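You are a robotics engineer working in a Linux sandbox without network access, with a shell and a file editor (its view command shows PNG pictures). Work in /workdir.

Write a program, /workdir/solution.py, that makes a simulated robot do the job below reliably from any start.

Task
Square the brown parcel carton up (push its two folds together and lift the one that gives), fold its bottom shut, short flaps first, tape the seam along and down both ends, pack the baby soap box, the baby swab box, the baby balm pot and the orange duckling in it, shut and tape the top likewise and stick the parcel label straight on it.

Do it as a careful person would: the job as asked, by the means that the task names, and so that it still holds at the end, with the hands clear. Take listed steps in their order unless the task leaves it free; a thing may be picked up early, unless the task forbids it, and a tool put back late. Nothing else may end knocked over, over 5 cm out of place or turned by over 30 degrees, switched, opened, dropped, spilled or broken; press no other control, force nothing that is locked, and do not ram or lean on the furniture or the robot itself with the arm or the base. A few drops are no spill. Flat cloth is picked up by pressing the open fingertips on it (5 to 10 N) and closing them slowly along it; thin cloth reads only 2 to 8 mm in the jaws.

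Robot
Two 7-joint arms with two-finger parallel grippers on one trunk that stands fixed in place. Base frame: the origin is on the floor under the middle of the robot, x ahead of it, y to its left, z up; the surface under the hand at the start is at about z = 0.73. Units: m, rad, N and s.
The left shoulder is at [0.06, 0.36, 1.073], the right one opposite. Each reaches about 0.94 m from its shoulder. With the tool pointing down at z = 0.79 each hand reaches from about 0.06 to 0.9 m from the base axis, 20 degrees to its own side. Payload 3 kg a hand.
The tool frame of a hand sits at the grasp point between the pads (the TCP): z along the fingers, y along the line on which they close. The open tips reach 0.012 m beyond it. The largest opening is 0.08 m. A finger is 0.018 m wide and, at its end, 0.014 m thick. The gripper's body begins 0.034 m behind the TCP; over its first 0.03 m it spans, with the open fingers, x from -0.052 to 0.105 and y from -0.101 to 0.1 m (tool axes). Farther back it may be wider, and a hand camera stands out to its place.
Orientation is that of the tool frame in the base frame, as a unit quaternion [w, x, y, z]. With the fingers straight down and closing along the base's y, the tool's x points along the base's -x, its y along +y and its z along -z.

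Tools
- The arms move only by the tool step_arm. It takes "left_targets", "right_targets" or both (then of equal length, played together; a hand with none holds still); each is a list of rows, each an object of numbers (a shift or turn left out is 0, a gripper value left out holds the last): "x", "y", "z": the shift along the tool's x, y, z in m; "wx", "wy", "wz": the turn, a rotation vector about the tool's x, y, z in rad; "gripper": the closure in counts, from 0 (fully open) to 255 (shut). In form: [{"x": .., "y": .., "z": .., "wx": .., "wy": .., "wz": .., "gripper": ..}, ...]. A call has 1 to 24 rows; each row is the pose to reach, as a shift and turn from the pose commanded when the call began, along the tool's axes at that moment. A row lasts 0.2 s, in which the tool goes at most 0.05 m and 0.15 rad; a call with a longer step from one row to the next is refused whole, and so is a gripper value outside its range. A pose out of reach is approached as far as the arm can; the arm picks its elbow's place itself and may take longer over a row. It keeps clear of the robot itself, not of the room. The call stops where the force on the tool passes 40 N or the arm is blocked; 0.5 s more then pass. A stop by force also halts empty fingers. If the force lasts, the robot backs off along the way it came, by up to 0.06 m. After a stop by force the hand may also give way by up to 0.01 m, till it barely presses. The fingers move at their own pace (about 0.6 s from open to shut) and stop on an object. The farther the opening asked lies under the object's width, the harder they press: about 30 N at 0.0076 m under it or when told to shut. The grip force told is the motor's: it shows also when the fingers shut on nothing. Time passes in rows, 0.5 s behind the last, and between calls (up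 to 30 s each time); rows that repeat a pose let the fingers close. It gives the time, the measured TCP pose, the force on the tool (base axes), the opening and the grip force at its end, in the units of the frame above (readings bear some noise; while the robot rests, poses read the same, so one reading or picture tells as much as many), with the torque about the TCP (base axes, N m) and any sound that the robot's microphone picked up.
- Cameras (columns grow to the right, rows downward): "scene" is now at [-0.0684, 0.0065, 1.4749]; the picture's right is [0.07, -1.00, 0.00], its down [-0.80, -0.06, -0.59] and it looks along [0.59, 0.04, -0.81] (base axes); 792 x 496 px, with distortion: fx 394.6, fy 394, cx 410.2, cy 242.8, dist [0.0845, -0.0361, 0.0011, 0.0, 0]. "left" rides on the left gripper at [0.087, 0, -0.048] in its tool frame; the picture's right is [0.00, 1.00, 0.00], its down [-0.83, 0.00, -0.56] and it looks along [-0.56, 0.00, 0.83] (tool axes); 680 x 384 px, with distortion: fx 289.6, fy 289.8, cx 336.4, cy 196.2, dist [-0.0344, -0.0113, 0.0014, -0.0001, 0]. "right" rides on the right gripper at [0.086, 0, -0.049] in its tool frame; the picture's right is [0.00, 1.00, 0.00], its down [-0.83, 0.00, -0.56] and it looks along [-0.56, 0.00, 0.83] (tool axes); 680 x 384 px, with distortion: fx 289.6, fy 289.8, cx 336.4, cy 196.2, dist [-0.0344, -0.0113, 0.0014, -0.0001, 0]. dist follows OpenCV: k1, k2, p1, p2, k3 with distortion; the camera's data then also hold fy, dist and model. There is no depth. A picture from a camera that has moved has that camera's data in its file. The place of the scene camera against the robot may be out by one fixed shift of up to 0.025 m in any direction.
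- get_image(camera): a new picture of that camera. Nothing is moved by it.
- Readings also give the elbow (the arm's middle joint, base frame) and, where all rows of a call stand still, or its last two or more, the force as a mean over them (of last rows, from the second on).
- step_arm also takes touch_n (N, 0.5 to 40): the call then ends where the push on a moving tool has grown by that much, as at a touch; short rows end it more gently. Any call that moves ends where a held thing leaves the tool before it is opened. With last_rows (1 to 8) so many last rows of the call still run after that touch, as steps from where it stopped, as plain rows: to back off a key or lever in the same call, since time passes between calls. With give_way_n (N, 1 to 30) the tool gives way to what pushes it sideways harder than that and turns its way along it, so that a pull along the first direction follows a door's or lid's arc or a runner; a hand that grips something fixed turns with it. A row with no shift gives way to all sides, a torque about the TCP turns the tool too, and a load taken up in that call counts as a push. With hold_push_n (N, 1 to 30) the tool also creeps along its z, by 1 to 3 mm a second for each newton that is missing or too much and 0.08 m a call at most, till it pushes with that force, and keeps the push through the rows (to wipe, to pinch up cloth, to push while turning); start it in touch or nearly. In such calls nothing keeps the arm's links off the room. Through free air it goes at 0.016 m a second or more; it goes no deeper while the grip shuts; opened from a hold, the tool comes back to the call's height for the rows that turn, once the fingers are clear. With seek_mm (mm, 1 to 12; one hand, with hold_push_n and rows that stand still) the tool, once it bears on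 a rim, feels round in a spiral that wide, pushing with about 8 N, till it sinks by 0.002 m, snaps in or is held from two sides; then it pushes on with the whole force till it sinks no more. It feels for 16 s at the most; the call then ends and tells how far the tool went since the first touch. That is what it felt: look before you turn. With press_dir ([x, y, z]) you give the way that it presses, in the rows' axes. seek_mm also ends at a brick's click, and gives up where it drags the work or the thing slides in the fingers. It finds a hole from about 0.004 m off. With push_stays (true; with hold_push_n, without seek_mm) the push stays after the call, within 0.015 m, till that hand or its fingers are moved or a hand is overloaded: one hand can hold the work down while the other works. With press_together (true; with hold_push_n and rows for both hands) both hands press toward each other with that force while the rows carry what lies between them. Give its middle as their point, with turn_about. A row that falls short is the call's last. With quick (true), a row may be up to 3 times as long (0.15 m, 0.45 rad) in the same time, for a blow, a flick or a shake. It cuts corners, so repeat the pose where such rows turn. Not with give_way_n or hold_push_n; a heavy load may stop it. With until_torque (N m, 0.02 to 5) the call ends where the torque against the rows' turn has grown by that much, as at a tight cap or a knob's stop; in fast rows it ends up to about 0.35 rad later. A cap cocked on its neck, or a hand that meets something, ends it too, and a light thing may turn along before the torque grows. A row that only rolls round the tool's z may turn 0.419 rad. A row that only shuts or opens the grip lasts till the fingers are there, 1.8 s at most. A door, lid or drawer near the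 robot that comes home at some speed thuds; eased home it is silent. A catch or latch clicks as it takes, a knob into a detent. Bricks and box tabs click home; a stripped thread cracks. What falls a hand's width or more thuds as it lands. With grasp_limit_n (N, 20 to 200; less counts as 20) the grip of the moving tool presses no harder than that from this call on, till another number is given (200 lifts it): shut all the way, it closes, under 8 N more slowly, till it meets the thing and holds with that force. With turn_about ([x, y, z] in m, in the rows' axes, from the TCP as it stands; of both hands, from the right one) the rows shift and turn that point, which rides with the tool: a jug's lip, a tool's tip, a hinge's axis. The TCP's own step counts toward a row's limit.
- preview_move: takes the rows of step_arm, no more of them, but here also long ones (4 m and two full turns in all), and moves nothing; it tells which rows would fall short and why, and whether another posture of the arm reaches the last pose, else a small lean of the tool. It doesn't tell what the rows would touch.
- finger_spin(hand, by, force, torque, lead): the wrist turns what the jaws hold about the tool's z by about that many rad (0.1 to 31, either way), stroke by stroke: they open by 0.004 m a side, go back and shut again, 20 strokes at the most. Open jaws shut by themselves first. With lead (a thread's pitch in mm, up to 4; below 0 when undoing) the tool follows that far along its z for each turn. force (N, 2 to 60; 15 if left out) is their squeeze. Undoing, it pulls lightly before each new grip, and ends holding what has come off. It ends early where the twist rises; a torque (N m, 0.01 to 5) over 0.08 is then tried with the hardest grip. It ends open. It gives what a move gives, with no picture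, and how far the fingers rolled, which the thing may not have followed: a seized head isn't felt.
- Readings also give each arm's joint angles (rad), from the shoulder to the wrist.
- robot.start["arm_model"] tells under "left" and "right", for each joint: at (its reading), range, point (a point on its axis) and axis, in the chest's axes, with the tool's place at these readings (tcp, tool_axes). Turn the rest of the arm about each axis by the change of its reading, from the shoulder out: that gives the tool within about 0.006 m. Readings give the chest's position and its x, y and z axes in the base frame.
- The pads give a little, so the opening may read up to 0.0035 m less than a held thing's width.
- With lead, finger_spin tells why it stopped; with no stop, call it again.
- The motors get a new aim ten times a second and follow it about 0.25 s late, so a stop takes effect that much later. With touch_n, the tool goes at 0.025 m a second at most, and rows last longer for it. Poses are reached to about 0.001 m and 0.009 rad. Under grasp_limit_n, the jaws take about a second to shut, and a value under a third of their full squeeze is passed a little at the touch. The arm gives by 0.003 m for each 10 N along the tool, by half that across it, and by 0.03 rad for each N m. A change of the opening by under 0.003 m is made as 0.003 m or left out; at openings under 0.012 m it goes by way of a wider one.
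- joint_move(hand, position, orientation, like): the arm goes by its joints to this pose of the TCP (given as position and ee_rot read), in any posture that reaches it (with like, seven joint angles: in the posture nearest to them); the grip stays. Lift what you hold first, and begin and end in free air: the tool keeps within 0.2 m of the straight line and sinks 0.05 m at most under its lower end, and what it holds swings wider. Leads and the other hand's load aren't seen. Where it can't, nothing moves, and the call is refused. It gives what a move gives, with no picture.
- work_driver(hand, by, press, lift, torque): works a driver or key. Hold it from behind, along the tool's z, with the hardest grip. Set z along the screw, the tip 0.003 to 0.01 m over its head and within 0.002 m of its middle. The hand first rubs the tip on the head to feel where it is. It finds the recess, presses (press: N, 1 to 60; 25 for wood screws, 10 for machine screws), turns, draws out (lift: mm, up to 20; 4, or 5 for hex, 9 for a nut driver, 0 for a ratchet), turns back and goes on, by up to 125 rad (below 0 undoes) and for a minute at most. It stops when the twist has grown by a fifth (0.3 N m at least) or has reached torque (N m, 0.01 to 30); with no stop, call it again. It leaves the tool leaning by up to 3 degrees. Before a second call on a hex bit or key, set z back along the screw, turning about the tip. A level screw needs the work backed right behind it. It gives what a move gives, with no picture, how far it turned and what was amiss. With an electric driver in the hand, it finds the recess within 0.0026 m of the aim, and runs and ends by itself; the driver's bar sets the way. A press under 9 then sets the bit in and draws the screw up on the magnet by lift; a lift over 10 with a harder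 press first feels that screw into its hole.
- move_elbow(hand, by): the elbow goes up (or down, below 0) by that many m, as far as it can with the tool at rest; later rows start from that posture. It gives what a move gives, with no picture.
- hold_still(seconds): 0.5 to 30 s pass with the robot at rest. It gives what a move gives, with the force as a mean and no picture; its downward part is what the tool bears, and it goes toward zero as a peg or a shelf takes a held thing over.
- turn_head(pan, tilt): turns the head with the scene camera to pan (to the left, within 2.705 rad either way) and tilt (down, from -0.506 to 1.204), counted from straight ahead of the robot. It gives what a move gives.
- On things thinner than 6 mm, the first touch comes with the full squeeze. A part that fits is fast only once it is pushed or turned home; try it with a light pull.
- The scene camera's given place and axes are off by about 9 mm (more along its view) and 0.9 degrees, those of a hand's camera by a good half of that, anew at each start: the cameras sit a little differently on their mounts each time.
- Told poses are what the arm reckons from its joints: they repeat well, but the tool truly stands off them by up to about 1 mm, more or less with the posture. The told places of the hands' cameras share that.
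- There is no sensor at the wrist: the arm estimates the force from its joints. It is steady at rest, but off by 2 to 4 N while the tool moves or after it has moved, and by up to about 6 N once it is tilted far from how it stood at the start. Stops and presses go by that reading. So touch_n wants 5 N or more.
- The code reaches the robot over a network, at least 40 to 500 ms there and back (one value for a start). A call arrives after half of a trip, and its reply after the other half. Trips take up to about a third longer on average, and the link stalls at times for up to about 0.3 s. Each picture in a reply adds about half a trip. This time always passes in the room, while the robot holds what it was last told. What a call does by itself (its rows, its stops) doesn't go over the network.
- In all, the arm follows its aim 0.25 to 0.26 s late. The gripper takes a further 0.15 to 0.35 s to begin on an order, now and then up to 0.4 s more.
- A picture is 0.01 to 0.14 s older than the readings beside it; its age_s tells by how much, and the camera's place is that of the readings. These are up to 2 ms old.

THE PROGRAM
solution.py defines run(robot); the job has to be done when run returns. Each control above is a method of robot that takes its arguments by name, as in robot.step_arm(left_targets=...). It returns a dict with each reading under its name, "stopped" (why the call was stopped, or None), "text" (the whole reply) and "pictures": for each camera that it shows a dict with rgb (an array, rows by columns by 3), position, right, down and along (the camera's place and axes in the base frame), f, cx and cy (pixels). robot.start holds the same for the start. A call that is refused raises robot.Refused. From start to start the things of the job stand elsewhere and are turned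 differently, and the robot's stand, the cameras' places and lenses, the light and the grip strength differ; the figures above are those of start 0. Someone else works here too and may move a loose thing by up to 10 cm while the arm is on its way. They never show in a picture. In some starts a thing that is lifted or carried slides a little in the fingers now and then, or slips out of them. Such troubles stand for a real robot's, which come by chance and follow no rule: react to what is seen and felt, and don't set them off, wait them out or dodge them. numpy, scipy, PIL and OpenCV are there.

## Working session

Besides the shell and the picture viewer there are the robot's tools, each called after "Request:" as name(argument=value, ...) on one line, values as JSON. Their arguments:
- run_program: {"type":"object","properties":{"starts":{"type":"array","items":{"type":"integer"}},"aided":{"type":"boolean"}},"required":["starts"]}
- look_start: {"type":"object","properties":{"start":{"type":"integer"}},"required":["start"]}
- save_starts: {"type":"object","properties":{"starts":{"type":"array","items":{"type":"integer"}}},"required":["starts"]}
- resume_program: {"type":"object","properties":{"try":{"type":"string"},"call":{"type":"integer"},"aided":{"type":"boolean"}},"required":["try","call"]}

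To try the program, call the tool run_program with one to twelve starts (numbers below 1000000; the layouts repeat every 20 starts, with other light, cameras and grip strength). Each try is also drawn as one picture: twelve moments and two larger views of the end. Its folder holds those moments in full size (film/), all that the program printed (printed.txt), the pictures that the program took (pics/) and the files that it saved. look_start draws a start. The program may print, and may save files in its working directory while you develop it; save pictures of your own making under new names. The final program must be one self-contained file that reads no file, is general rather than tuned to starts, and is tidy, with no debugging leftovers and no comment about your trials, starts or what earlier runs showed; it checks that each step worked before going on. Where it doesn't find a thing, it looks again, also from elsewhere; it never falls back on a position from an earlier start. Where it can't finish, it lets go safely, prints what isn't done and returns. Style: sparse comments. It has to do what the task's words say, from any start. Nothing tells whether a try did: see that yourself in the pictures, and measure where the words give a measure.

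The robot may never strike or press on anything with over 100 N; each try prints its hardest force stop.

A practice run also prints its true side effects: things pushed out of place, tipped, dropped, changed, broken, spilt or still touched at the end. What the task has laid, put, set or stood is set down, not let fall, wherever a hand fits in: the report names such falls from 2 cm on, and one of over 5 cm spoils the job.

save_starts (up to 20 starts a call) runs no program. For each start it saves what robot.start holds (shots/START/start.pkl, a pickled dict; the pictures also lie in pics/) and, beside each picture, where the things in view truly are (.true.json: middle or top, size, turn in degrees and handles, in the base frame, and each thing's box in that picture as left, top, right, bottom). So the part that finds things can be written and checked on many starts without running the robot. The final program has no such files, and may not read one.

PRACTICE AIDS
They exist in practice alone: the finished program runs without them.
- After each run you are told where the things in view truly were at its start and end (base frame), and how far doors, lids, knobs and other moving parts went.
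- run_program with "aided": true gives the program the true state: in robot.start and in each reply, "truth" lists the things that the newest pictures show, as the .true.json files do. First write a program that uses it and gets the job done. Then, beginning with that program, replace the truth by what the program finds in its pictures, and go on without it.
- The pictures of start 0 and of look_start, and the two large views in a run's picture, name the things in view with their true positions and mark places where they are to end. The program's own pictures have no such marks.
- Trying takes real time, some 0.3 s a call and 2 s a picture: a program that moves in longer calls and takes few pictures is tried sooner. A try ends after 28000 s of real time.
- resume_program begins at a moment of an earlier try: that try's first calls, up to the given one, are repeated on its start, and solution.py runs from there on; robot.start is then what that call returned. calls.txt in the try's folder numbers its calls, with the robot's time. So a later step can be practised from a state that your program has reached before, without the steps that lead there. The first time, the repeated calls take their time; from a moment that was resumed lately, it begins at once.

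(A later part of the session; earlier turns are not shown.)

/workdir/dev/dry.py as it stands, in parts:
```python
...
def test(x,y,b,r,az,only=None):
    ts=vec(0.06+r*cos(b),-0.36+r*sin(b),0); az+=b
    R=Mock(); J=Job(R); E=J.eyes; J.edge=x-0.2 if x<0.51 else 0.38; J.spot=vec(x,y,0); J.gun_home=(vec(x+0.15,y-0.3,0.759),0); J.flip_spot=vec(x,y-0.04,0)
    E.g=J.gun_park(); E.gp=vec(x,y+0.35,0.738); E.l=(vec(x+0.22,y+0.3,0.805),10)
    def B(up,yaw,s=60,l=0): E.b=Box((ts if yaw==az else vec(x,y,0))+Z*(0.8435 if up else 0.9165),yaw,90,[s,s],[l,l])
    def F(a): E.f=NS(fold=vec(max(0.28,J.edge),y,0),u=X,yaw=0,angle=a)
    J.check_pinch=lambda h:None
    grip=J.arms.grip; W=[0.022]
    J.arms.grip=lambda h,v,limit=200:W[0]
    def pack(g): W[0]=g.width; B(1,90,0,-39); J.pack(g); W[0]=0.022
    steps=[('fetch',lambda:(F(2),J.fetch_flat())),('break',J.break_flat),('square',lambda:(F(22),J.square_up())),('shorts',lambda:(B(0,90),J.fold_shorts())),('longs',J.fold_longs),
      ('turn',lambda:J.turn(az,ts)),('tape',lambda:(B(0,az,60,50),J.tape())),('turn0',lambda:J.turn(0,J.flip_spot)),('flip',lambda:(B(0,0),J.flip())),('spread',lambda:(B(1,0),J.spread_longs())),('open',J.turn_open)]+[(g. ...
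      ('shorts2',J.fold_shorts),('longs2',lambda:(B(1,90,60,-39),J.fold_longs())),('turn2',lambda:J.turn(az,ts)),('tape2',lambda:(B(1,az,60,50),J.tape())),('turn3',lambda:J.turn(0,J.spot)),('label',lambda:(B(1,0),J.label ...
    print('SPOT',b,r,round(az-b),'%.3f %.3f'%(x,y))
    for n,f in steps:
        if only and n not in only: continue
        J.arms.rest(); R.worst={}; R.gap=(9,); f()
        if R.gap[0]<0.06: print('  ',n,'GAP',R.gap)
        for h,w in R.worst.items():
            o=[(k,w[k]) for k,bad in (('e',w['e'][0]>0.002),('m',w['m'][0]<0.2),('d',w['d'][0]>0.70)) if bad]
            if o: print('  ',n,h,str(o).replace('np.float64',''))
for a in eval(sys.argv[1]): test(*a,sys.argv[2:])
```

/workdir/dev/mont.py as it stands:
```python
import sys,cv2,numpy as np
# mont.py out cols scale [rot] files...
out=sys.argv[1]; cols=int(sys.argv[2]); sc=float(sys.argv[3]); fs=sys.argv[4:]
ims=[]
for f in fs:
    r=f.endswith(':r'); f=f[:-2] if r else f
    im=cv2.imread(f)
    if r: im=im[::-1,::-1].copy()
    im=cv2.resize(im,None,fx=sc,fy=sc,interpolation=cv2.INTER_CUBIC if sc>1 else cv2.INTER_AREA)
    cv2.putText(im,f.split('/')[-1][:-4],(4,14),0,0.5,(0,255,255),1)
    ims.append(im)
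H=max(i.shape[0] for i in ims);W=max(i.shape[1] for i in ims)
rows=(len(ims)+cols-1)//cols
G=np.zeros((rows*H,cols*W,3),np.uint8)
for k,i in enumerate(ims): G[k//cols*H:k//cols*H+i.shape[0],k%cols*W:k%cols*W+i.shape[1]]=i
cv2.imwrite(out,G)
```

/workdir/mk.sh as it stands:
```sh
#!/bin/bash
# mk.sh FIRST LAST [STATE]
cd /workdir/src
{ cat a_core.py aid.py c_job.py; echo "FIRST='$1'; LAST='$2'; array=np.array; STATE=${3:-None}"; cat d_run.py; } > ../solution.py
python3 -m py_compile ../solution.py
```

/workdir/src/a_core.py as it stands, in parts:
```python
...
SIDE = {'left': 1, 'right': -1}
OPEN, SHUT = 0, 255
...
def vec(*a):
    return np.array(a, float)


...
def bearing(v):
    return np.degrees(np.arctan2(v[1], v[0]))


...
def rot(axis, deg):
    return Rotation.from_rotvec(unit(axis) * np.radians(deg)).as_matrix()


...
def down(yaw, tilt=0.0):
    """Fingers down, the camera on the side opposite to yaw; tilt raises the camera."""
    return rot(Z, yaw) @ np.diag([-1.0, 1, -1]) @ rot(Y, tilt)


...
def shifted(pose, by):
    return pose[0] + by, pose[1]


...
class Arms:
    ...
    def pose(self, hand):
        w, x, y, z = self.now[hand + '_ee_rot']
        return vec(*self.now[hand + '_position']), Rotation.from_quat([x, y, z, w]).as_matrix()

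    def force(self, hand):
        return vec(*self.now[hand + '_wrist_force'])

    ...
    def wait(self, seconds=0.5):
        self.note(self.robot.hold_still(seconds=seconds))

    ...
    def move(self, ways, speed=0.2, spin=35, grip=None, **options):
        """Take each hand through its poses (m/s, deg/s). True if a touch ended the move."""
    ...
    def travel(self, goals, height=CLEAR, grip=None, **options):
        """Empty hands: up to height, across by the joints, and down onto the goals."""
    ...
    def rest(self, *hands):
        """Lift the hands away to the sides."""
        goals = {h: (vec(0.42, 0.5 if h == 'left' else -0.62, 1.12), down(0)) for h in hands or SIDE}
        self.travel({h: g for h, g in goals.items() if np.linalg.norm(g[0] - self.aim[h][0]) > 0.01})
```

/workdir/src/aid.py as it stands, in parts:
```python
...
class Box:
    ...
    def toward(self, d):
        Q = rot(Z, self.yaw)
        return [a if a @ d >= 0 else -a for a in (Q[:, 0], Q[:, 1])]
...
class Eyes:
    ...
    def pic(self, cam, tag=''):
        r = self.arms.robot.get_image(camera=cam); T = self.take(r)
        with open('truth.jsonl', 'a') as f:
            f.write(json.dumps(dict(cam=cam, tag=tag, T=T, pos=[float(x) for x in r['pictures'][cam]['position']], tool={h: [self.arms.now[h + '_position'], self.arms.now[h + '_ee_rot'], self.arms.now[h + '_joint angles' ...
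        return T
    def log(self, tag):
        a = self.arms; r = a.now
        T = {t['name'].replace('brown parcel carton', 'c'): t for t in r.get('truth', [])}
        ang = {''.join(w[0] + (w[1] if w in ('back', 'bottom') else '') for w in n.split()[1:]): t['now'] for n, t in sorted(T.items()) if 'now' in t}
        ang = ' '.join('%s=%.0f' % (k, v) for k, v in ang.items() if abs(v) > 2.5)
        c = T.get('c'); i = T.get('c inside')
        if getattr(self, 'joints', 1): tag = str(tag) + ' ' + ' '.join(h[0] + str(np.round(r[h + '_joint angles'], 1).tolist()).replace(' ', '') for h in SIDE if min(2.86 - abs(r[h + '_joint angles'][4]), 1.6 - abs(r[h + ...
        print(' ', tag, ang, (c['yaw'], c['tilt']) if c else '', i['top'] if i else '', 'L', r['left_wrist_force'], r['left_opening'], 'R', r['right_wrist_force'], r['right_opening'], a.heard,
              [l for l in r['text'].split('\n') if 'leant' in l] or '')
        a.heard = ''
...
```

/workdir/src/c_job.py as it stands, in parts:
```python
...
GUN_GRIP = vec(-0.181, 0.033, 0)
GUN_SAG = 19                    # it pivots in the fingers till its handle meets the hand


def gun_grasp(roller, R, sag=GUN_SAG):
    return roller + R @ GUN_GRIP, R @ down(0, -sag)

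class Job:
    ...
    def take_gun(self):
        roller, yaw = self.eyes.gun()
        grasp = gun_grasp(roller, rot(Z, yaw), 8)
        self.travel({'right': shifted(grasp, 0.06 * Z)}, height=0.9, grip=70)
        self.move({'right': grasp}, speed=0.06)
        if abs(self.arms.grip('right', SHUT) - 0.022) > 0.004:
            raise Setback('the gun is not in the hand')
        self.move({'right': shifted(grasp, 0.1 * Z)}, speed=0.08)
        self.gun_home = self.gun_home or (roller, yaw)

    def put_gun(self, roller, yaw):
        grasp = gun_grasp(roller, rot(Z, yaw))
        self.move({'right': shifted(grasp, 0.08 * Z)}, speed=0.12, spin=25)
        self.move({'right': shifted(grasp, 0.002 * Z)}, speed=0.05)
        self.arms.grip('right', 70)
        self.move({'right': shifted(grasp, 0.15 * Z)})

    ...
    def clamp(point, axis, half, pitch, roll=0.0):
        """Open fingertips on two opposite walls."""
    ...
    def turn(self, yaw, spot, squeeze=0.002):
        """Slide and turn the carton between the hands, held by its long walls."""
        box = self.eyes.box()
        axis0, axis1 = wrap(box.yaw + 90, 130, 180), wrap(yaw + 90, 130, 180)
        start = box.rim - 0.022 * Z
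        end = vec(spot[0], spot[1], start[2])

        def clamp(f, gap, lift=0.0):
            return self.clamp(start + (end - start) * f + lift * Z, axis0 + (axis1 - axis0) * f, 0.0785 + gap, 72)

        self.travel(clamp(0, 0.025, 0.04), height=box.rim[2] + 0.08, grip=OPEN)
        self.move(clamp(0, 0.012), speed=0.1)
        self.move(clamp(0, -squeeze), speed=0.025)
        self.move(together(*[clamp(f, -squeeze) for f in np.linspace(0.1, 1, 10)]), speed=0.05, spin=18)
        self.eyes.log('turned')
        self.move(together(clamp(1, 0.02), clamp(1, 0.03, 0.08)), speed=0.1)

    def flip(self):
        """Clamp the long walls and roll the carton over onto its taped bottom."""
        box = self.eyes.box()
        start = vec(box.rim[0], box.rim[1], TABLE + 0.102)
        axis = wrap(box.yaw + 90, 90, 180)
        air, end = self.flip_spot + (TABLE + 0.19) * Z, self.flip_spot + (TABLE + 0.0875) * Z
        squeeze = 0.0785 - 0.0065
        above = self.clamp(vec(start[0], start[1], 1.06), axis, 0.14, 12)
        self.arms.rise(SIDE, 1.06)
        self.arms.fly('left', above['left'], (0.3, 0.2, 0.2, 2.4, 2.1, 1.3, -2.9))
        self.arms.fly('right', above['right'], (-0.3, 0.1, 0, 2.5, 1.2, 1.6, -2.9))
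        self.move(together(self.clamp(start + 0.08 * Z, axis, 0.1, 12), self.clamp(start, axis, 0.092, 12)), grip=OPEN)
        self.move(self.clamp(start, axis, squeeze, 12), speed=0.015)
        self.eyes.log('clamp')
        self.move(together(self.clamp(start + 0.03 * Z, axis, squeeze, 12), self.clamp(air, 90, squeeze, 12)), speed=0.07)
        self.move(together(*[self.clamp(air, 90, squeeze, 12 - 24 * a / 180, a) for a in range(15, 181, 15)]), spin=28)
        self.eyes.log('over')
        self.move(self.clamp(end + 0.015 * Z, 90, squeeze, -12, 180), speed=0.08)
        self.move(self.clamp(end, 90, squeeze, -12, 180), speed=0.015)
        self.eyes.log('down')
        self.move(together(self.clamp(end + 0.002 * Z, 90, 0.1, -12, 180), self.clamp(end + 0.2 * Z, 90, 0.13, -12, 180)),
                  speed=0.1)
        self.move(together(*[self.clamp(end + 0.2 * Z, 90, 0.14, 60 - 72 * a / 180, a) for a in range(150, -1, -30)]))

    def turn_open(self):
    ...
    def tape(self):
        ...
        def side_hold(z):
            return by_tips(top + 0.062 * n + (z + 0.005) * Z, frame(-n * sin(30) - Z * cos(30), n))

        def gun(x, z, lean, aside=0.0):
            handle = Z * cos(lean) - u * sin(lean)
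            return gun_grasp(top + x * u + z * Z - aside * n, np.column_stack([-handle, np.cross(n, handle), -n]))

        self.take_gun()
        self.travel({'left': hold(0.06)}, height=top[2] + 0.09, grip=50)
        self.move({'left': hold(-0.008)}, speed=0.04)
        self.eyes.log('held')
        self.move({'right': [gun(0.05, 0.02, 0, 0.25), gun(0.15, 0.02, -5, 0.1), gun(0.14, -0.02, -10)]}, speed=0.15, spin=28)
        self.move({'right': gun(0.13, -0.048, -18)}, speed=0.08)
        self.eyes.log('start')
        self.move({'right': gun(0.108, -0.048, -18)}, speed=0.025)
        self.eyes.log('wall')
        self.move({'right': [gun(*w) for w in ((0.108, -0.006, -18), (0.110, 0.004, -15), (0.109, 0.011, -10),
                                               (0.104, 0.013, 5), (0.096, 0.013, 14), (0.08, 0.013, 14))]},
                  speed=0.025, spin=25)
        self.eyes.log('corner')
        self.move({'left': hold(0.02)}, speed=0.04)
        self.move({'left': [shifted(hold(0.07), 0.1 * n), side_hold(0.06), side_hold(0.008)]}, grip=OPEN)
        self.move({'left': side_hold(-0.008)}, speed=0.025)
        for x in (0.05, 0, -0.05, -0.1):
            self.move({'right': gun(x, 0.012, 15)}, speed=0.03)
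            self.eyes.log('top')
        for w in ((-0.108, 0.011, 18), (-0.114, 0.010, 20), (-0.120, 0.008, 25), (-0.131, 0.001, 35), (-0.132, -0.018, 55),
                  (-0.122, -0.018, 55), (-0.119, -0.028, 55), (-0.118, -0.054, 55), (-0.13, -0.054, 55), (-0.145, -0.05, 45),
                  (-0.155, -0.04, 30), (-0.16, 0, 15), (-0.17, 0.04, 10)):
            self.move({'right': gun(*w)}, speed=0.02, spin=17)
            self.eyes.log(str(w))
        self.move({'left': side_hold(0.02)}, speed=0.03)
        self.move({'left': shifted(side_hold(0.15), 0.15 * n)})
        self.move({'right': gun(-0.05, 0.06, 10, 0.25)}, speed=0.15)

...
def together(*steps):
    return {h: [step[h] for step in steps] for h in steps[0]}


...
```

```bash
cd /workdir; grep -l "rip" runs/*/printed.txt; for r in $(grep -l "snap" runs/*/printed.txt | tail -2); do d=$(dirname $r); echo "#### $d"; awk '/^def run|^def tape/{p=1} p' $d/solution.py | cut -c1-240; cut -c1-200 $r | head -24; done
```

```text
runs/003_start5/printed.txt
runs/004_start5/printed.txt
runs/007_start5/printed.txt
runs/031_start19/printed.txt
runs/032_start19/printed.txt
runs/036_start19/printed.txt
runs/037_start19/printed.txt
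runs/038_start19/printed.txt
runs/040_start19/printed.txt
runs/041_start19/printed.txt
runs/042_start19/printed.txt
runs/043_start19/printed.txt
runs/045_start19/printed.txt
#### runs/037_start19
def run(robot):
    global RGT
    b = Bot(robot); C=V(0.474,-0.122,0.9185); az=36; Q=rot(Z,az*D)
    s=sag(b); print('sag',s/D); RGT=down(0)@rot(Y,-s)
    def G(x,z,t=0,y=0): return gunpose(C+Q@V(x,y,z),t*D,az*D)
    def F(): return V(*b.last['right_wrist_force'])@Q
    def sh(t): 
        c=truth(b,'inside')
        print(np.round(t,4),F().round(1),(V(*b.last['right_wrist_torque'])@Q)[1].round(2),b.last['right_opening'],b.extra(), c and (c['top'][:2],c['yaw']))
    b.move('left',b.cmd['left'][0]-V(0,0,0.003))
    b.move('right',*G(0.14,-0.02,-10),v=0.02)
    b.move('right',*G(0.135,-0.048,-25),v=0.02); b.wait(0.5); sh(0)
    for x in (0.124,0.118,0.112,0.108):
        b.move('right',*G(x,-0.048,-25),v=0.005); sh(x)
    for z in (-0.03,-0.006):
        b.move('right',*G(0.108,z,-25),v=0.005); sh(z)
    for x,z,t in ((0.110,0.004,-20),(0.109,0.011,-10),(0.104,0.013,5),(0.096,0.013,15),(0.08,0.013,18)):
        b.move('right',*G(x,z,t),v=0.005); sh((x,z))
    p,R=b.cmd['left']
    b.move('left',p+V(0,0,0.02),v=0.005); sh(1)
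    RS=Q@frame(V(0,-np.sin(30*D),-np.cos(30*D)),Y)
    def S(z): return C+Q@V(0.0,0.062,z+0.005)-RS[:,2]*0.012,RS
    b.path({'left':[(p+Q@V(0,0.1,0.08),R),S(0.06),S(0.005)]},{'left':0}); b.path({'left':[S(-0.008)]},v=0.005); sh(2); print(b.last['left_joint angles'],b.last['left_wrist_force'])
    z=0.013
    for x in (0.06,0.03,0,-0.03,-0.06,-0.085,-0.10):
        z+=np.clip((F()[2]-9)*0.0003,-0.002,0.002)
        b.move('right',*G(x,z,15),v=0.005); sh((x,z))
    z0=z+9*0.00045
    for ph,t,d in ((0,18,4),(20,28,4),(40,42,4),(60,55,5),(80,58,6),(90,58,8)):
        r=0.0135-d/1000
        x=-0.1075-r*np.sin(ph*D); z=z0-0.0135+r*np.cos(ph*D)-0.003*ph/90
        b.move('right',*G(x,z,t),v=0.003,w=0.06); sh((ph,x,z))
    for z in (-0.015,-0.03,-0.048):
        b.move('right',*G(x,z,58),v=0.005); sh((x,z))
    print(b.last['right_joint angles'])
    for x,z,t in ((-0.125,-0.05,58),(-0.135,-0.05,45),(-0.145,-0.05,30),(-0.16,-0.04,15),(-0.17,0.03,10)):
        b.move('right',*G(x,z,t),v=0.005,w=0.06); sh((x,z))
    p,R=b.cmd['left']
    b.move('left',p+V(0,0,0.02),v=0.005); b.move('left',p+Q@V(0,0.15,0.15))
    b.move('right',*G(0,0.1,10,-0.2))
    putgun(b); b.move('left',V(0.45,0.3,1.1),down(0)); b.pic('scene'); b.wait(0.5); b.show('end',True)
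    b.move('left',*campose(C+Q@V(0.2,0.15,0.15),C+Q@V(0.1,0,-0.02))); b.pic('left')
    b.move('left',V(0.45,0.3,1.1),down(0))
sag 19.190571288203483
0 [-0.   0.5  1.9] -0.18 0.0221 [] ([0.474, -0.122], -144.0)
0.124 [ 1.5  1.1 -0.1] 0.01 0.0221 [] ([0.474, -0.122], -144.0)
0.118 [ 3.5 -0.2  0.2] -0.51 0.0221 [] ([0.474, -0.122], -144.0)
0.112 [6.  1.1 1.1] -0.86 0.0221 ['heard: rip'] ([0.473, -0.122], -144.0)
0.108 [5.8 1.3 0.5] -0.93 0.0227 [] ([0.474, -0.122], -144.0)
-0.03 [5.  0.8 0.5] -0.77 0.0227 [] ([0.474, -0.123], -144.0)
-0.006 [ 3.8 -0.   0.1] -0.78 0.0227 ['heard: rip'] ([0.474, -0.123], -144.0)
[0.11  0.004] [3.8 0.1 0.9] -0.57 0.0227 ['heard: rip'] ([0.474, -0.122], -144.0)
[0.109 0.011] [ 1.8 -0.3  1.7] -0.25 0.0224 ['heard: rip'] ([0.475, -0.122], -144.0)
[0.104 0.013] [5.9 0.8 3.8] -0.33 0.0221 [] ([0.475, -0.122], -144.0)
[0.096 0.013] [ 3.8 -0.3  8.4] 0.01 0.0221 [] ([0.475, -0.122], -144.0)
[0.08  0.013] [3.4 1.4 8.9] -0.01 0.0221 ['heard: rip'] ([0.475, -0.122], -144.0)
  !short left 0.008 [1.318, 0.429, -0.37, 1.864, 0.201, 0.892, 1.478] []
1 [2.6 1.5 9.8] 0.07 0.0221 [] ([0.474, -0.121], -144.0)
2 [ 1.8 -1.2  8.1] -0.05 0.0221 [] ([0.475, -0.122], -144.0)
[1.145, 0.194, -0.171, 2.409, 0.885, 0.012, -0.836] [0.1, -1.0, 13.1]
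[0.06   0.0127] [ 3.  -0.2 11. ] -0.07 0.0221 ['heard: rip'] ([0.475, -0.122], -144.0)
[0.03   0.0133] [ 2.1 -0.2  8.9] 0.07 0.0221 ['heard: rip'] ([0.475, -0.122], -144.0)
[0.     0.0133] [2.5 1.1 4.8] 0.13 0.0221 ['heard: rip'] ([0.475, -0.122], -144.0)
[-0.03   0.012] [3.3 1.1 8.8] -0.04 0.0221 ['heard: rip'] ([0.475, -0.122], -144.0)
[-0.06   0.012] [2.7 1.1 9. ] -0.07 0.0221 ['heard: rip'] ([0.475, -0.122], -144.0)
[-0.085  0.012] [3.2 0.3 8.2] -0.04 0.0221 ['heard: rip'] ([0.475, -0.122], -144.0)
[-0.1     0.0117] [ 2.3  1.3 10.2] -0.04 0.0221 ['heard: rip'] ([0.475, -0.123], -144.0)
#### runs/045_start19
def run(robot):
    global RGT
    b = Bot(robot); C=V(0.474,-0.122,0.9185); az=36; Q=rot(Z,az*D)
    RGT=down(0)@rot(Y,-19.19*D)
    def G(x,z,t=0,y=0): return gunpose(C+Q@V(x,y,z),t*D,az*D)
    b.cmd['right']=G(-0.085,0.012,15)
    def F(): return V(*b.last['right_wrist_force'])@Q
    def sh(t): 
        print(np.round(t,4),F().round(1),(V(*b.last['right_wrist_torque'])@Q)[1].round(2),b.last['right_opening'],b.extra())
    for x,z,t in ((-0.1,0.012,15),(-0.108,0.011,18),(-0.114,0.010,20),(-0.120,0.008,25),(-0.131,0.001,35),(-0.132,-0.018,55),(-0.126,-0.018,55),(-0.122,-0.018,55),(-0.120,-0.022,55),(-0.119,-0.028,55),(-0.118,-0.036,55),(-0.118,-0.044,55),(
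        b.move('right',*G(x,z,t),v=0.004,w=0.06); sh((x,z,t))
    p,R=b.cmd['left']
    b.move('left',p+V(0,0,0.02),v=0.005); b.move('left',p+Q@V(0,0.15,0.15))
    b.move('right',*G(0,0.1,10,-0.2))
    putgun(b); b.move('left',V(0.45,0.3,1.1),down(0)); b.pic('scene'); b.wait(0.5); b.show('end',True)
    b.move('right',V(0.45,-0.5,1.1),down(0)); b.pic('scene')
    b.move('left',V(0.45,0.3,1.1),down(0))
[-0.1    0.012 15.   ] [2.6 0.9 9.5] -0.05 0.0221 ['heard: rip']
[-0.108  0.011 18.   ] [ 2.7 -0.2 11.8] -0.2 0.0221 []
[-0.114  0.01  20.   ] [0.2 0.4 3.9] 0.53 0.0221 []
[-0.12   0.008 25.   ] [2.4 1.1 1. ] 0.35 0.0221 []
[-0.131  0.001 35.   ] [2.  2.4 2.3] 0.25 0.0221 []
[-0.132 -0.018 55.   ] [2.8 0.9 2.7] 0.53 0.0221 []
[-0.126 -0.018 55.   ] [-2.   1.1  3.3] 0.83 0.0221 ['heard: rip']
[-0.122 -0.018 55.   ] [-5.   0.6  4.1] 1.05 0.0221 []
[-0.12  -0.022 55.   ] [-4.3  0.9  3.7] 1.06 0.0224 []
[-0.119 -0.028 55.   ] [-4.1  1.5  3.6] 1.05 0.0224 []
[-0.118 -0.036 55.   ] [-2.7  0.4  3.5] 0.94 0.0227 ['heard: rip']
[-0.118 -0.044 55.   ] [-2.2  0.6  4.4] 0.93 0.0227 []
[-0.118 -0.054 55.   ] [-2.   0.8  4.5] 0.98 0.0227 []
[-0.13  -0.054 55.   ] [1.8 0.1 1.8] 0.52 0.0227 []
[-0.145 -0.05  45.   ] [1.7 0.5 1. ] 0.46 0.0227 []
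[-0.155 -0.04  30.   ] [ 0.3 -0.4 -0.2] 0.23 0.0221 []
[-0.16  0.   15.  ] [0.3 0.  0.1] 0.1 0.0221 []
  !short right 0.006 [-0.559, -0.428, 0.382, 2.485, 0.949, 2.066, 0.524] ['heard: snap']
[-0.17  0.04 10.  ] [0.3 0.5 0.7] 0.09 0.0221 ['heard: snap']
  !short left 0.008 [1.216, 0.159, -0.267, 2.428, 0.738, 0.047, -0.71] []
end t=334 babof=90.2 fbof=90.2 ftf=0.6 lbof=89.9 rbof=89.9 rtf=0.8 rw=87.7 ([0.43, -0.06, 0.861], -144.0, 90) L [1.3, -0.2, -1.2] R [2.0, -1.1, 0.5]
```

```bash
cd /workdir; for d in runs/03[1-9]_* runs/04[0-4]_*; do echo "## $d: $(grep -o 'G(0\.1[0-9]*,[^)]*)\|G(x,-0.04[^)]*)' $d/solution.py | tr '\n' ' ') first rip: $(grep -m1 rip $d/printed.txt | cut -c1-90)"; done; awk '/^def gunpose/,/^def sag/' runs/045_start19/solution.py | head -40; grep -n "RGT\|GG" runs/045_start19/solution.py | head; python3 dev/mont.py /tmp/a.png 2 1 $(ls runs/068_start19/film/*.png | sed -n '2,5p')
```

```text
## runs/031_start19: G(0.15,-0.05,-5)  first rip: 0.112 [2.8, -1.8, -2.8] [-0.85, 0.35, -0.08] 0.0221 [-0.5, -0.6, 22.9] ['heard: rip'] [0.4
## runs/032_start19: G(0.15,-0.05,-5) G(0.114,z,-5)  first rip: 0.115 [2.4, -1.9, -3.7] -0.57 0.0221 [-0.5, -0.8, 23.0] ['heard: rip'] [0.476, -0.028, 0.8
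## runs/033_start19:  first rip: 
## runs/034_start19:  first rip: 
## runs/035_start19: G(0.17,0.0,-10,-0.15) G(0.17,0.0,0)  first rip: 
## runs/036_start19: G(0.14,-0.02,-10) G(0.135,-0.048,-20) G(x,-0.048,-20) G(0.106,z,-20)  first rip: 0.112 [5.5 0.9 1.2] -0.86 0.0221 17.9 ['heard: rip'] ([0.474, -0.122], -144.0) 90.3 90.3
## runs/037_start19: G(0.14,-0.02,-10) G(0.135,-0.048,-25) G(x,-0.048,-25) G(0.108,z,-25)  first rip: 0.112 [6.  1.1 1.1] -0.86 0.0221 ['heard: rip'] ([0.473, -0.122], -144.0)
## runs/038_start19:  first rip: [-0.1    0.012 15.   ] [2.6 0.9 9.5] -0.05 0.0221 ['heard: rip']
## runs/039_start19:  first rip: 
## runs/040_start19:  first rip: t 15 at -0.06 0.012 12 [-1.6  1.8  7.9] -0.05 ['heard: rip']
## runs/041_start19:  first rip: [-0.1    0.012 15.   ] [2.6 0.9 9.5] -0.05 0.0221 ['heard: rip']
## runs/042_start19:  first rip: t 0 [-0.05   0.012] [0.4 8.1] 0.23 ['heard: rip']
## runs/043_start19:  first rip: [-0.1    0.012 15.   ] [2.6 0.9 9.5] -0.05 0.0221 ['heard: rip']
## runs/044_start19:  first rip: 
def gunpose(roller, tilt, yaw=0):
    h=V(-np.sin(tilt),0,np.cos(tilt)); zg=-Y; xg=-h
    Rg=rot(Z,yaw)@np.column_stack([xg,np.cross(zg,xg),zg])
    return np.asarray(roller)+Rg@GRIP, Rg@RGT
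def truth(b,name):
    l=[t for t in b.last['truth'] if t['name'].endswith(name)]
    return l[0] if l else None
def putgun(b):
    c=V(0.467,-0.401,0.759); Rg=rot(Z,-7*D); roller=c+Rg@V(0.141,-0.05,0)
    p=roller+Rg@GRIP; R=Rg@RGT
    b.move('right',p+V(0,0,0.2),R,v=0.02,w=0.1); b.move('right',p+V(0,0,0.002),v=0.02); b.grip('right',100,2); b.move('right',p+V(0,0,0.2))
def look(b,h,eye,tg):
    p,R=campose(eye,tg); b.move(h,p,R); b.pic(h)
def run(robot):
    global RGT
    b = Bot(robot); C=V(0.474,-0.122,0.9185); az=36; Q=rot(Z,az*D)
    RGT=down(0)@rot(Y,-19.19*D)
    def G(x,z,t=0,y=0): return gunpose(C+Q@V(x,y,z),t*D,az*D)
    b.cmd['right']=G(-0.085,0.012,15)
    def F(): return V(*b.last['right_wrist_force'])@Q
    def sh(t): 
        print(np.round(t,4),F().round(1),(V(*b.last['right_wrist_torque'])@Q)[1].round(2),b.last['right_opening'],b.extra())
    for x,z,t in ((-0.1,0.012,15),(-0.108,0.011,18),(-0.114,0.010,20),(-0.120,0.008,25),(-0.131,0.001,35),(-0.132,-0.018,55),(-0.126,-0.018,55),(-0.122,-0.018,55),(-0.120,-0.022,55),(-0.119,-0.028,55),(-0.118,-0.036,55),(-0.118,-0.044,55),(-0.118,-0.054,55),(-0.13,-0.054,55),(-0.145,-0.05,45),(-0.155,-0.04,30),(-0.16,0,15),(-0.17,0.04,10)):
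        b.move('right',*G(x,z,t),v=0.004,w=0.06); sh((x,z,t))
    p,R=b.cmd['left']
    b.move('left',p+V(0,0,0.02),v=0.005); b.move('left',p+Q@V(0,0.15,0.15))
    b.move('right',*G(0,0.1,10,-0.2))
    putgun(b); b.move('left',V(0.45,0.3,1.1),down(0)); b.pic('scene'); b.wait(0.5); b.show('end',True)
    b.move('right',V(0.45,-0.5,1.1),down(0)); b.pic('scene')
    b.move('left',V(0.45,0.3,1.1),down(0))
165:RGT=np.diag([-1.,1,-1])@rot(Y,-GT)
169:    return np.asarray(roller)+Rg@GRIP, Rg@RGT
175:    p=roller+Rg@GRIP; R=Rg@RGT
180:    global RGT
182:    RGT=down(0)@rot(Y,-19.19*D)
```

View /tmp/a.png

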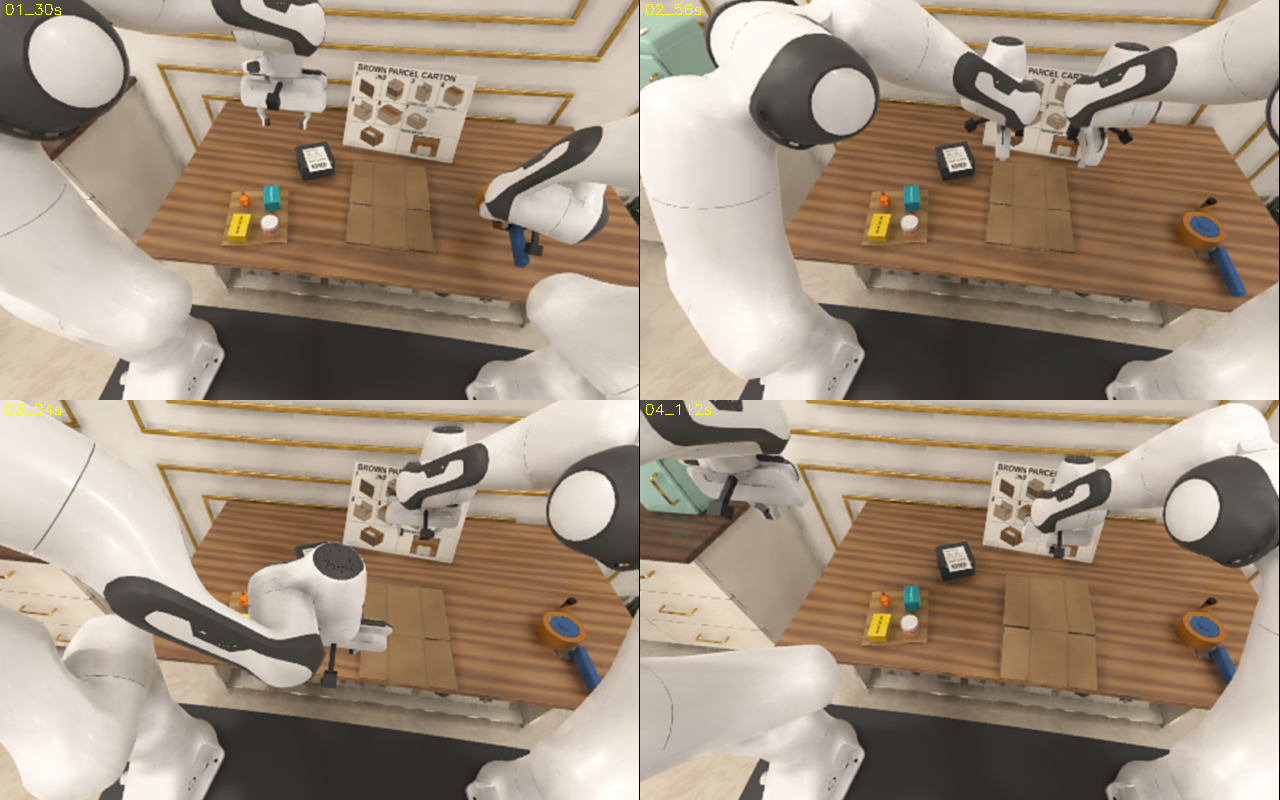

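```bash
cd /workdir; awk '/^GRIP|^GT|^def sag|^def takegun|^def getgun/{p=1} /^def run/{p=0} p' runs/037_start19/solution.py | cut -c1-220 | head -30; awk '/^def run/{p=1} p' runs/035_start19/solution.py | cut -c1-220;  cut -c1-200 runs/035_start19/printed.txt; grep STATE runs/067_start19/printed.txt | cut -c7- | sed 's/np.float64//g' > st19
cat > dev/x3.py <<'E'
def gunrel(job,tag):
    A=job.arms; T=job.eyes.pic('right'); t=T.get('blue tape gun'); p,R=A.pose('right')
    c=R.T@(vec(*t['centre'])-p); print(tag,'centre in tool',c,'ang',np.degrees(np.arctan2(c[2],-c[0])),t['tilt'],A.now['right_grip_force'],A.now['right_wrist_torque'],A.now['right_wrist_force'])
def run(robot):
    job=Job(robot); A=job.arms; job.gun_home=1
    job.take_gun(); gunrel(job,'taken'); A.wait(3); gunrel(job,'waited'); A.wait(10); gunrel(job,'waited')
    A.move({'right':shifted(A.aim['right'],0.1*Z)},speed=0.24); gunrel(job,'jerk')
E
cat src/a_core.py src/aid.py src/c_job.py dev/x3.py > solution.py
```

```text
GRIP=V(-0.181,0.033,0); GT=10*D
RGT=np.diag([-1.,1,-1])@rot(Y,-GT)
def gunpose(roller, tilt, yaw=0):
    h=V(-np.sin(tilt),0,np.cos(tilt)); zg=-Y; xg=-h
    Rg=rot(Z,yaw)@np.column_stack([xg,np.cross(zg,xg),zg])
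    return np.asarray(roller)+Rg@GRIP, Rg@RGT
def truth(b,name):
    l=[t for t in b.last['truth'] if t['name'].endswith(name)]
    return l[0] if l else None
def putgun(b):
    c=V(0.467,-0.401,0.759); Rg=rot(Z,-7*D); roller=c+Rg@V(0.141,-0.05,0)
    p=roller+Rg@GRIP; R=Rg@RGT
    b.move('right',p+V(0,0,0.2),R,v=0.02,w=0.1); b.move('right',p+V(0,0,0.002),v=0.02); b.grip('right',100,2); b.move('right',p+V(0,0,0.2))
def look(b,h,eye,tg):
    p,R=campose(eye,tg); b.move(h,p,R); b.pic(h)
def sag(b):
    b.pic('scene'); b.pic('right'); b.wait(0.5); g=truth(b,'gun'); p,R=b.pose('right')
    d=(V(*g['handles'][0])-V(*g['centre']))@R
    return np.arctan2(-d[2],d[0])
def run(robot):
    global RGT
    b = Bot(robot); C,az=cp(b); az+=180; Q=rot(Z,az*D)
    def A(z,x): return C+Q@V(x,0,z+0.012),down(az*D)
    b.path({'left':[A(0.02,-0.03),A(0.06,-0.03),A(0.06,-0.075)]},{'left':60},v=0.01); C,az=cp(b); az+=180; Q=rot(Z,az*D); print(C,az)
    b.path({'left':[A(0.05,-0.075),A(-0.008,-0.075)]},v=0.008); b.show('A'); C,az=cp(b); az+=180; Q=rot(Z,az*D); print(C,az)
    c=V(0.467,-0.401,0.759); Rg=rot(Z,-7*D); roller=c+Rg@V(0.141,-0.05,0)
    RGT=down(0)@rot(Y,-5*D)
    p=roller+Rg@GRIP; R=Rg@RGT
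    b.move('right',p+V(0,0,0.12),R,grip=100)
    b.move('right',p,R,v=0.03)
    b.grip('right',255,2); print(b.last['right_opening'],b.last['right_grip_force'])
    b.move('right',p+V(0,0,0.10),R,v=0.02)
    def G(x,z,t=0,y=0): return gunpose(C+Q@V(x,y,z),t*D,az*D)
    b.path({'right':[G(0.17,0.0,-10,-0.15),G(0.17,0.0,0)]},v=0.03,w=0.1); b.pic('scene'); b.pic('left'); b.wait(0.5)
    g=truth(b,'gun'); print(g,b.last['right_joint angles'],b.last['left_joint angles'])
  !short left 0.007 [1.349, 0.368, -0.401, 1.834, 0.171, 0.974, 1.496] []
[ 0.473  -0.122   0.9185] 36.0
A t=212 babof=90.3 fbof=90.3 lbof=90.0 rbof=90.0 rw=87.6 lw=87.6 ([0.428, -0.06, 0.861], -144.0, 90) L [0.2, 0.5, 13.8] R [0.7, 0.2, 0.7]
[ 0.473  -0.123   0.9185] 36.0
0.0221 27.5
  !short right 0.139 [-0.075, 1.264, 0.429, 0.428, 0.789, 2.142, 1.381] ['right hand out of reach, approached as far as the arm can: row 17 (row 17: the arm is stretched; short by 0.007 m and 0.017 ra
{'name': 'blue tape gun', 'centre': [0.719, -0.131, 1.018], 'size': [0.307, 0.125, 0.058], 'yaw': -177.0, 'tilt': 94, 'foot_top_z': [0.858, 1.178], 'handles': [[0.716, -0.142, 1.112]]} [-0.075, 1.262,
```

Request:
resume_program(try="067_start19", call=128, aided=true)

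```text
start 19: the program ran to its end; ended at 316 s after 15 calls; force stops 0; side effects: pc gun is still touched; picture: runs/069_start19/film.png
truly, at the start (base frame, m): brown parcel carton middle [0.496, -0.112, 0.732], turned 0.0 degrees; baby soap box middle [0.394, 0.339, 0.754], turned 5.0 degrees; brown parcel carton inside top [0.496, -0.162, 0.808], turned 0.0 degrees; baby swab box middle [0.516, 0.272, 0.759], turned 15.0 degrees; baby balm pot middle [0.411, 0.252, 0.758], turned -79.0 degrees; orange duckling middle [0.5, 0.359, 0.761], turned -149.0 degrees; parcel label middle [0.673, 0.147, 0.805], turned -67.0 degrees; brown parcel carton left bottom flap middle [0.466, -0.202, 0.738], turned to 0.0 degrees (shut 90.0, open 0.0); brown parcel carton left wall middle [0.465, -0.112, 0.738], turned to 2.0 degrees (shut 90.0, open 0.0); brown parcel carton front bottom flap middle [0.496, -0.206, 0.732], turned to 0.0 degrees (shut 90.0, open 0.0); brown parcel carton back bottom flap middle [0.646, -0.206, 0.741], turned to 0.0 degrees (shut 90.0, open 0.0); brown parcel carton back wall middle [0.645, -0.112, 0.741], turned to 178.0 degrees (shut 90.0, open 0.0); brown parcel carton left top flap middle [0.465, -0.022, 0.738], turned to 0.0 degrees (shut 90.0, open 0.0); gift board middle [0.457, 0.307, 0.734], turned -79.0 degrees; brown parcel carton front top flap middle [0.495, -0.018, 0.732], turned to 0.0 degrees (shut 90.0, open 0.0); blue tape gun middle [0.467, -0.401, 0.759], turned -7.0 degrees
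truly, at the end (base frame, m): brown parcel carton middle [0.43, -0.103, 0.861], turned -146.0 degrees; baby soap box middle [0.394, 0.339, 0.754], turned 5.0 degrees; baby swab box middle [0.516, 0.272, 0.759], turned 15.0 degrees; baby balm pot middle [0.411, 0.252, 0.758], turned -79.0 degrees; orange duckling middle [0.5, 0.359, 0.761], turned -149.0 degrees; blue tape gun middle [0.465, -0.609, 0.958], turned 0.0 degrees; brown parcel carton front bottom flap middle [0.446, -0.128, 0.941], turned to 52.0 degrees (shut 90.0, open 0.0); brown parcel carton right bottom flap middle [0.415, -0.205, 0.915], turned to 87.0 degrees (shut 90.0, open 0.0); brown parcel carton left bottom flap middle [0.529, -0.128, 0.915], turned to 87.5 degrees (shut 90.0, open 0.0); brown parcel carton back bottom flap middle [0.499, -0.209, 0.944], turned to 44.9 degrees (shut 90.0, open 0.0); brown parcel carton right wall middle [0.383, -0.227, 0.861], turned to 89.4 degrees (shut 90.0, open 0.0); brown parcel carton front top flap middle [0.43, -0.103, 0.768], turned to 0.2 degrees (shut 90.0, open 0.0); brown parcel carton back wall middle [0.514, -0.231, 0.861], turned to 90.6 degrees (shut 90.0, open 0.0); brown parcel carton right top flap middle [0.384, -0.226, 0.772], turned to 0.9 degrees (shut 90.0, open 0.0); brown parcel carton left top flap middle [0.561, -0.107, 0.772], turned to -1.3 degrees (shut 90.0, open 0.0); brown parcel carton back top flap middle [0.514, -0.23, 0.768], turned to 1.2 degrees (shut 90.0, open 0.0)
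truly, parts that move: brown parcel carton left bottom flap turns from 90 (shut) to 0 (open) degrees: 0 at the start, 0 to 87.5 on the way, 87.5 at the end; brown parcel carton left wall turns from 90 (shut) to 0 (open) degrees: 2 at the start, 2 to 2 on the way, 2 at the end; brown parcel carton front bottom flap turns from 90 (shut) to 0 (open) degrees: 0 at the start, 0 to 52 on the way, 52 at the end; brown parcel carton back bottom flap turns from 90 (shut) to 0 (open) degrees: 0 at the start, 0 to 44.9 on the way, 44.9 at the end; brown parcel carton back wall turns from 90 (shut) to 0 (open) degrees: 178 at the start, 90.6 to 178 on the way, 90.6 at the end; brown parcel carton left top flap turns from 90 (shut) to 0 (open) degrees: 0 at the start, -1.3 to 0 on the way, -1.3 at the end; brown parcel carton front top flap turns from 90 (shut) to 0 (open) degrees: 0 at the start, 0 to 0.2 on the way, 0.2 at the end; brown parcel carton right bottom flap turns from 90 (shut) to 0 (open) degrees: 87 at the start, 87 to 87 on the way, 87 at the end
  gun [0.466, -0.61, 0.759] 0.0 0
taken centre in tool [-0.0395  0.0167  0.0063] ang 8.999276686364322 0 27.2 [-0.03, 0.49, 0.01] [1.5, -1.3, -3.3]
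waited centre in tool [-0.0402  0.0168  0.0054] ang 7.676016922088213 0 27.1 [0.0, 0.49, 0.03] [1.7, -1.7, -3.1]
waited centre in tool [-0.0391  0.0168  0.0063] ang 9.110975345508555 0 26.8 [0.02, 0.47, 0.03] [1.7, -1.7, -3.1]
jerk centre in tool [-0.0392  0.0174  0.006 ] ang 8.745913473351186 0 26.9 [0.04, 0.41, 0.05] [-0.2, -0.5, -3.6]
```

```bash
cd /workdir; python3 - <<'E'
s=open('src/c_job.py').read()
s=s.replace("""GUN_SAG = 19                    # it pivots in the fingers till its handle meets the hand


def gun_grasp(roller, R, sag=GUN_SAG):
    return roller + R @ GUN_GRIP, R @ down(0, -sag)""","""

def gun_grasp(roller, R):
    \"\"\"The hand leans till it all but rests on the handle, so that the gun cannot sag.\"\"\"
    return roller + R @ GUN_GRIP, R @ down(0, -18)""").replace("gun_grasp(roller, rot(Z, yaw), 8)","gun_grasp(roller, rot(Z, yaw))")
s=s.replace("""        self.move(together(self.clamp(end + 0.002 * Z, 90, 0.1, -12, 180), self.clamp(end + 0.2 * Z, 90, 0.13, -12, 180)),
                  speed=0.1)
        self.move(together(*[self.clamp(end + 0.2 * Z, 90, 0.14, 60 - 72 * a / 180, a) for a in range(150, -1, -30)]))
""","""        self.move(together(self.clamp(end + 0.002 * Z, 90, 0.1, -12, 180), self.clamp(end + 0.12 * Z, 90, 0.13, -12, 180),
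                           self.clamp(end + 0.28 * Z, 90, 0.2, -12, 180)), speed=0.12)
        self.arms.rest()
""")
s=s.replace("""        self.move(together(clamp(1, 0.02), clamp(1, 0.03, 0.08)), speed=0.1)
""","""        self.move(together(clamp(1, 0.02), clamp(1, 0.03, 0.08)), speed=0.1)
        box = self.eyes.box()
        u = box.toward(end - box.rim)[0]
        way = (end - box.rim) @ u
        if way > 0.008:
            hand = 'left' if u[0] > 0 else 'right'

            def push(x, lift=0.0):
                return self.clamp(box.rim + x * u + (lift - 0.022) * Z, bearing(-SIDE[hand] * u), 0.109, 80)[hand]

            if hand == 'left':
                self.arms.rest('right')
            self.travel({hand: push(-0.02, 0.04)}, height=box.rim[2] + 0.08, grip=OPEN)
            self.move({hand: [push(-0.012), push(way)]}, speed=0.04)
            self.move({hand: [push(way - 0.015), push(way - 0.02, 0.08)]}, speed=0.1)
""")
a=s.index("        for x in (0.05, 0, -0.05, -0.1):"); b=s.index("        self.move({'left': side_hold(0.02)}, speed=0.03)")
s=s[:a]+'''        for x in (0.05, 0, -0.05, -0.1):
            top += np.clip(0.00035 * (self.arms.force('right')[2] - free[2] - 8), -0.003, 0.003) * Z
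            self.move({'right': gun(x, 0.012, 15)}, speed=0.03)
            self.eyes.log('top %.4f' % top[2])
        for ws in (((-0.108, 0.011, 18), (-0.114, 0.010, 20), (-0.120, 0.008, 25), (-0.131, 0.001, 35), (-0.132, -0.018, 55)),
                  ((-0.122, -0.018, 55), (-0.119, -0.028, 55)), ((-0.118, -0.054, 55),), ((-0.13, -0.054, 55), (-0.145, -0.05, 45),
                  (-0.155, -0.04, 30), (-0.16, 0, 15), (-0.17, 0.04, 10))):
            self.move({'right': [gun(*w) for w in ws]}, speed=0.02, spin=17)
            self.eyes.log(str(ws[-1]))
'''+s[b:]
s=s.replace("""        self.eyes.log('start')
""","""        self.eyes.log('start')
        free = self.arms.force('right')
""")
open('src/c_job.py','w').write(s)
s=open('src/aid.py').read()
s=s.replace("ang = ' '.join('%s=%.0f' % (k, v) for k, v in ang.items() if abs(v) > 2.5)","ang = ' '.join('%s=%.0f' % (k, v) for k, v in ang.items() if abs(v) > 2.5 and abs(v - 90) > 2.5)")
open('src/aid.py','w').write(s)
E
./mk.sh tape "orange duckling" "$(cat st19)"
```

```text
(no output)
```

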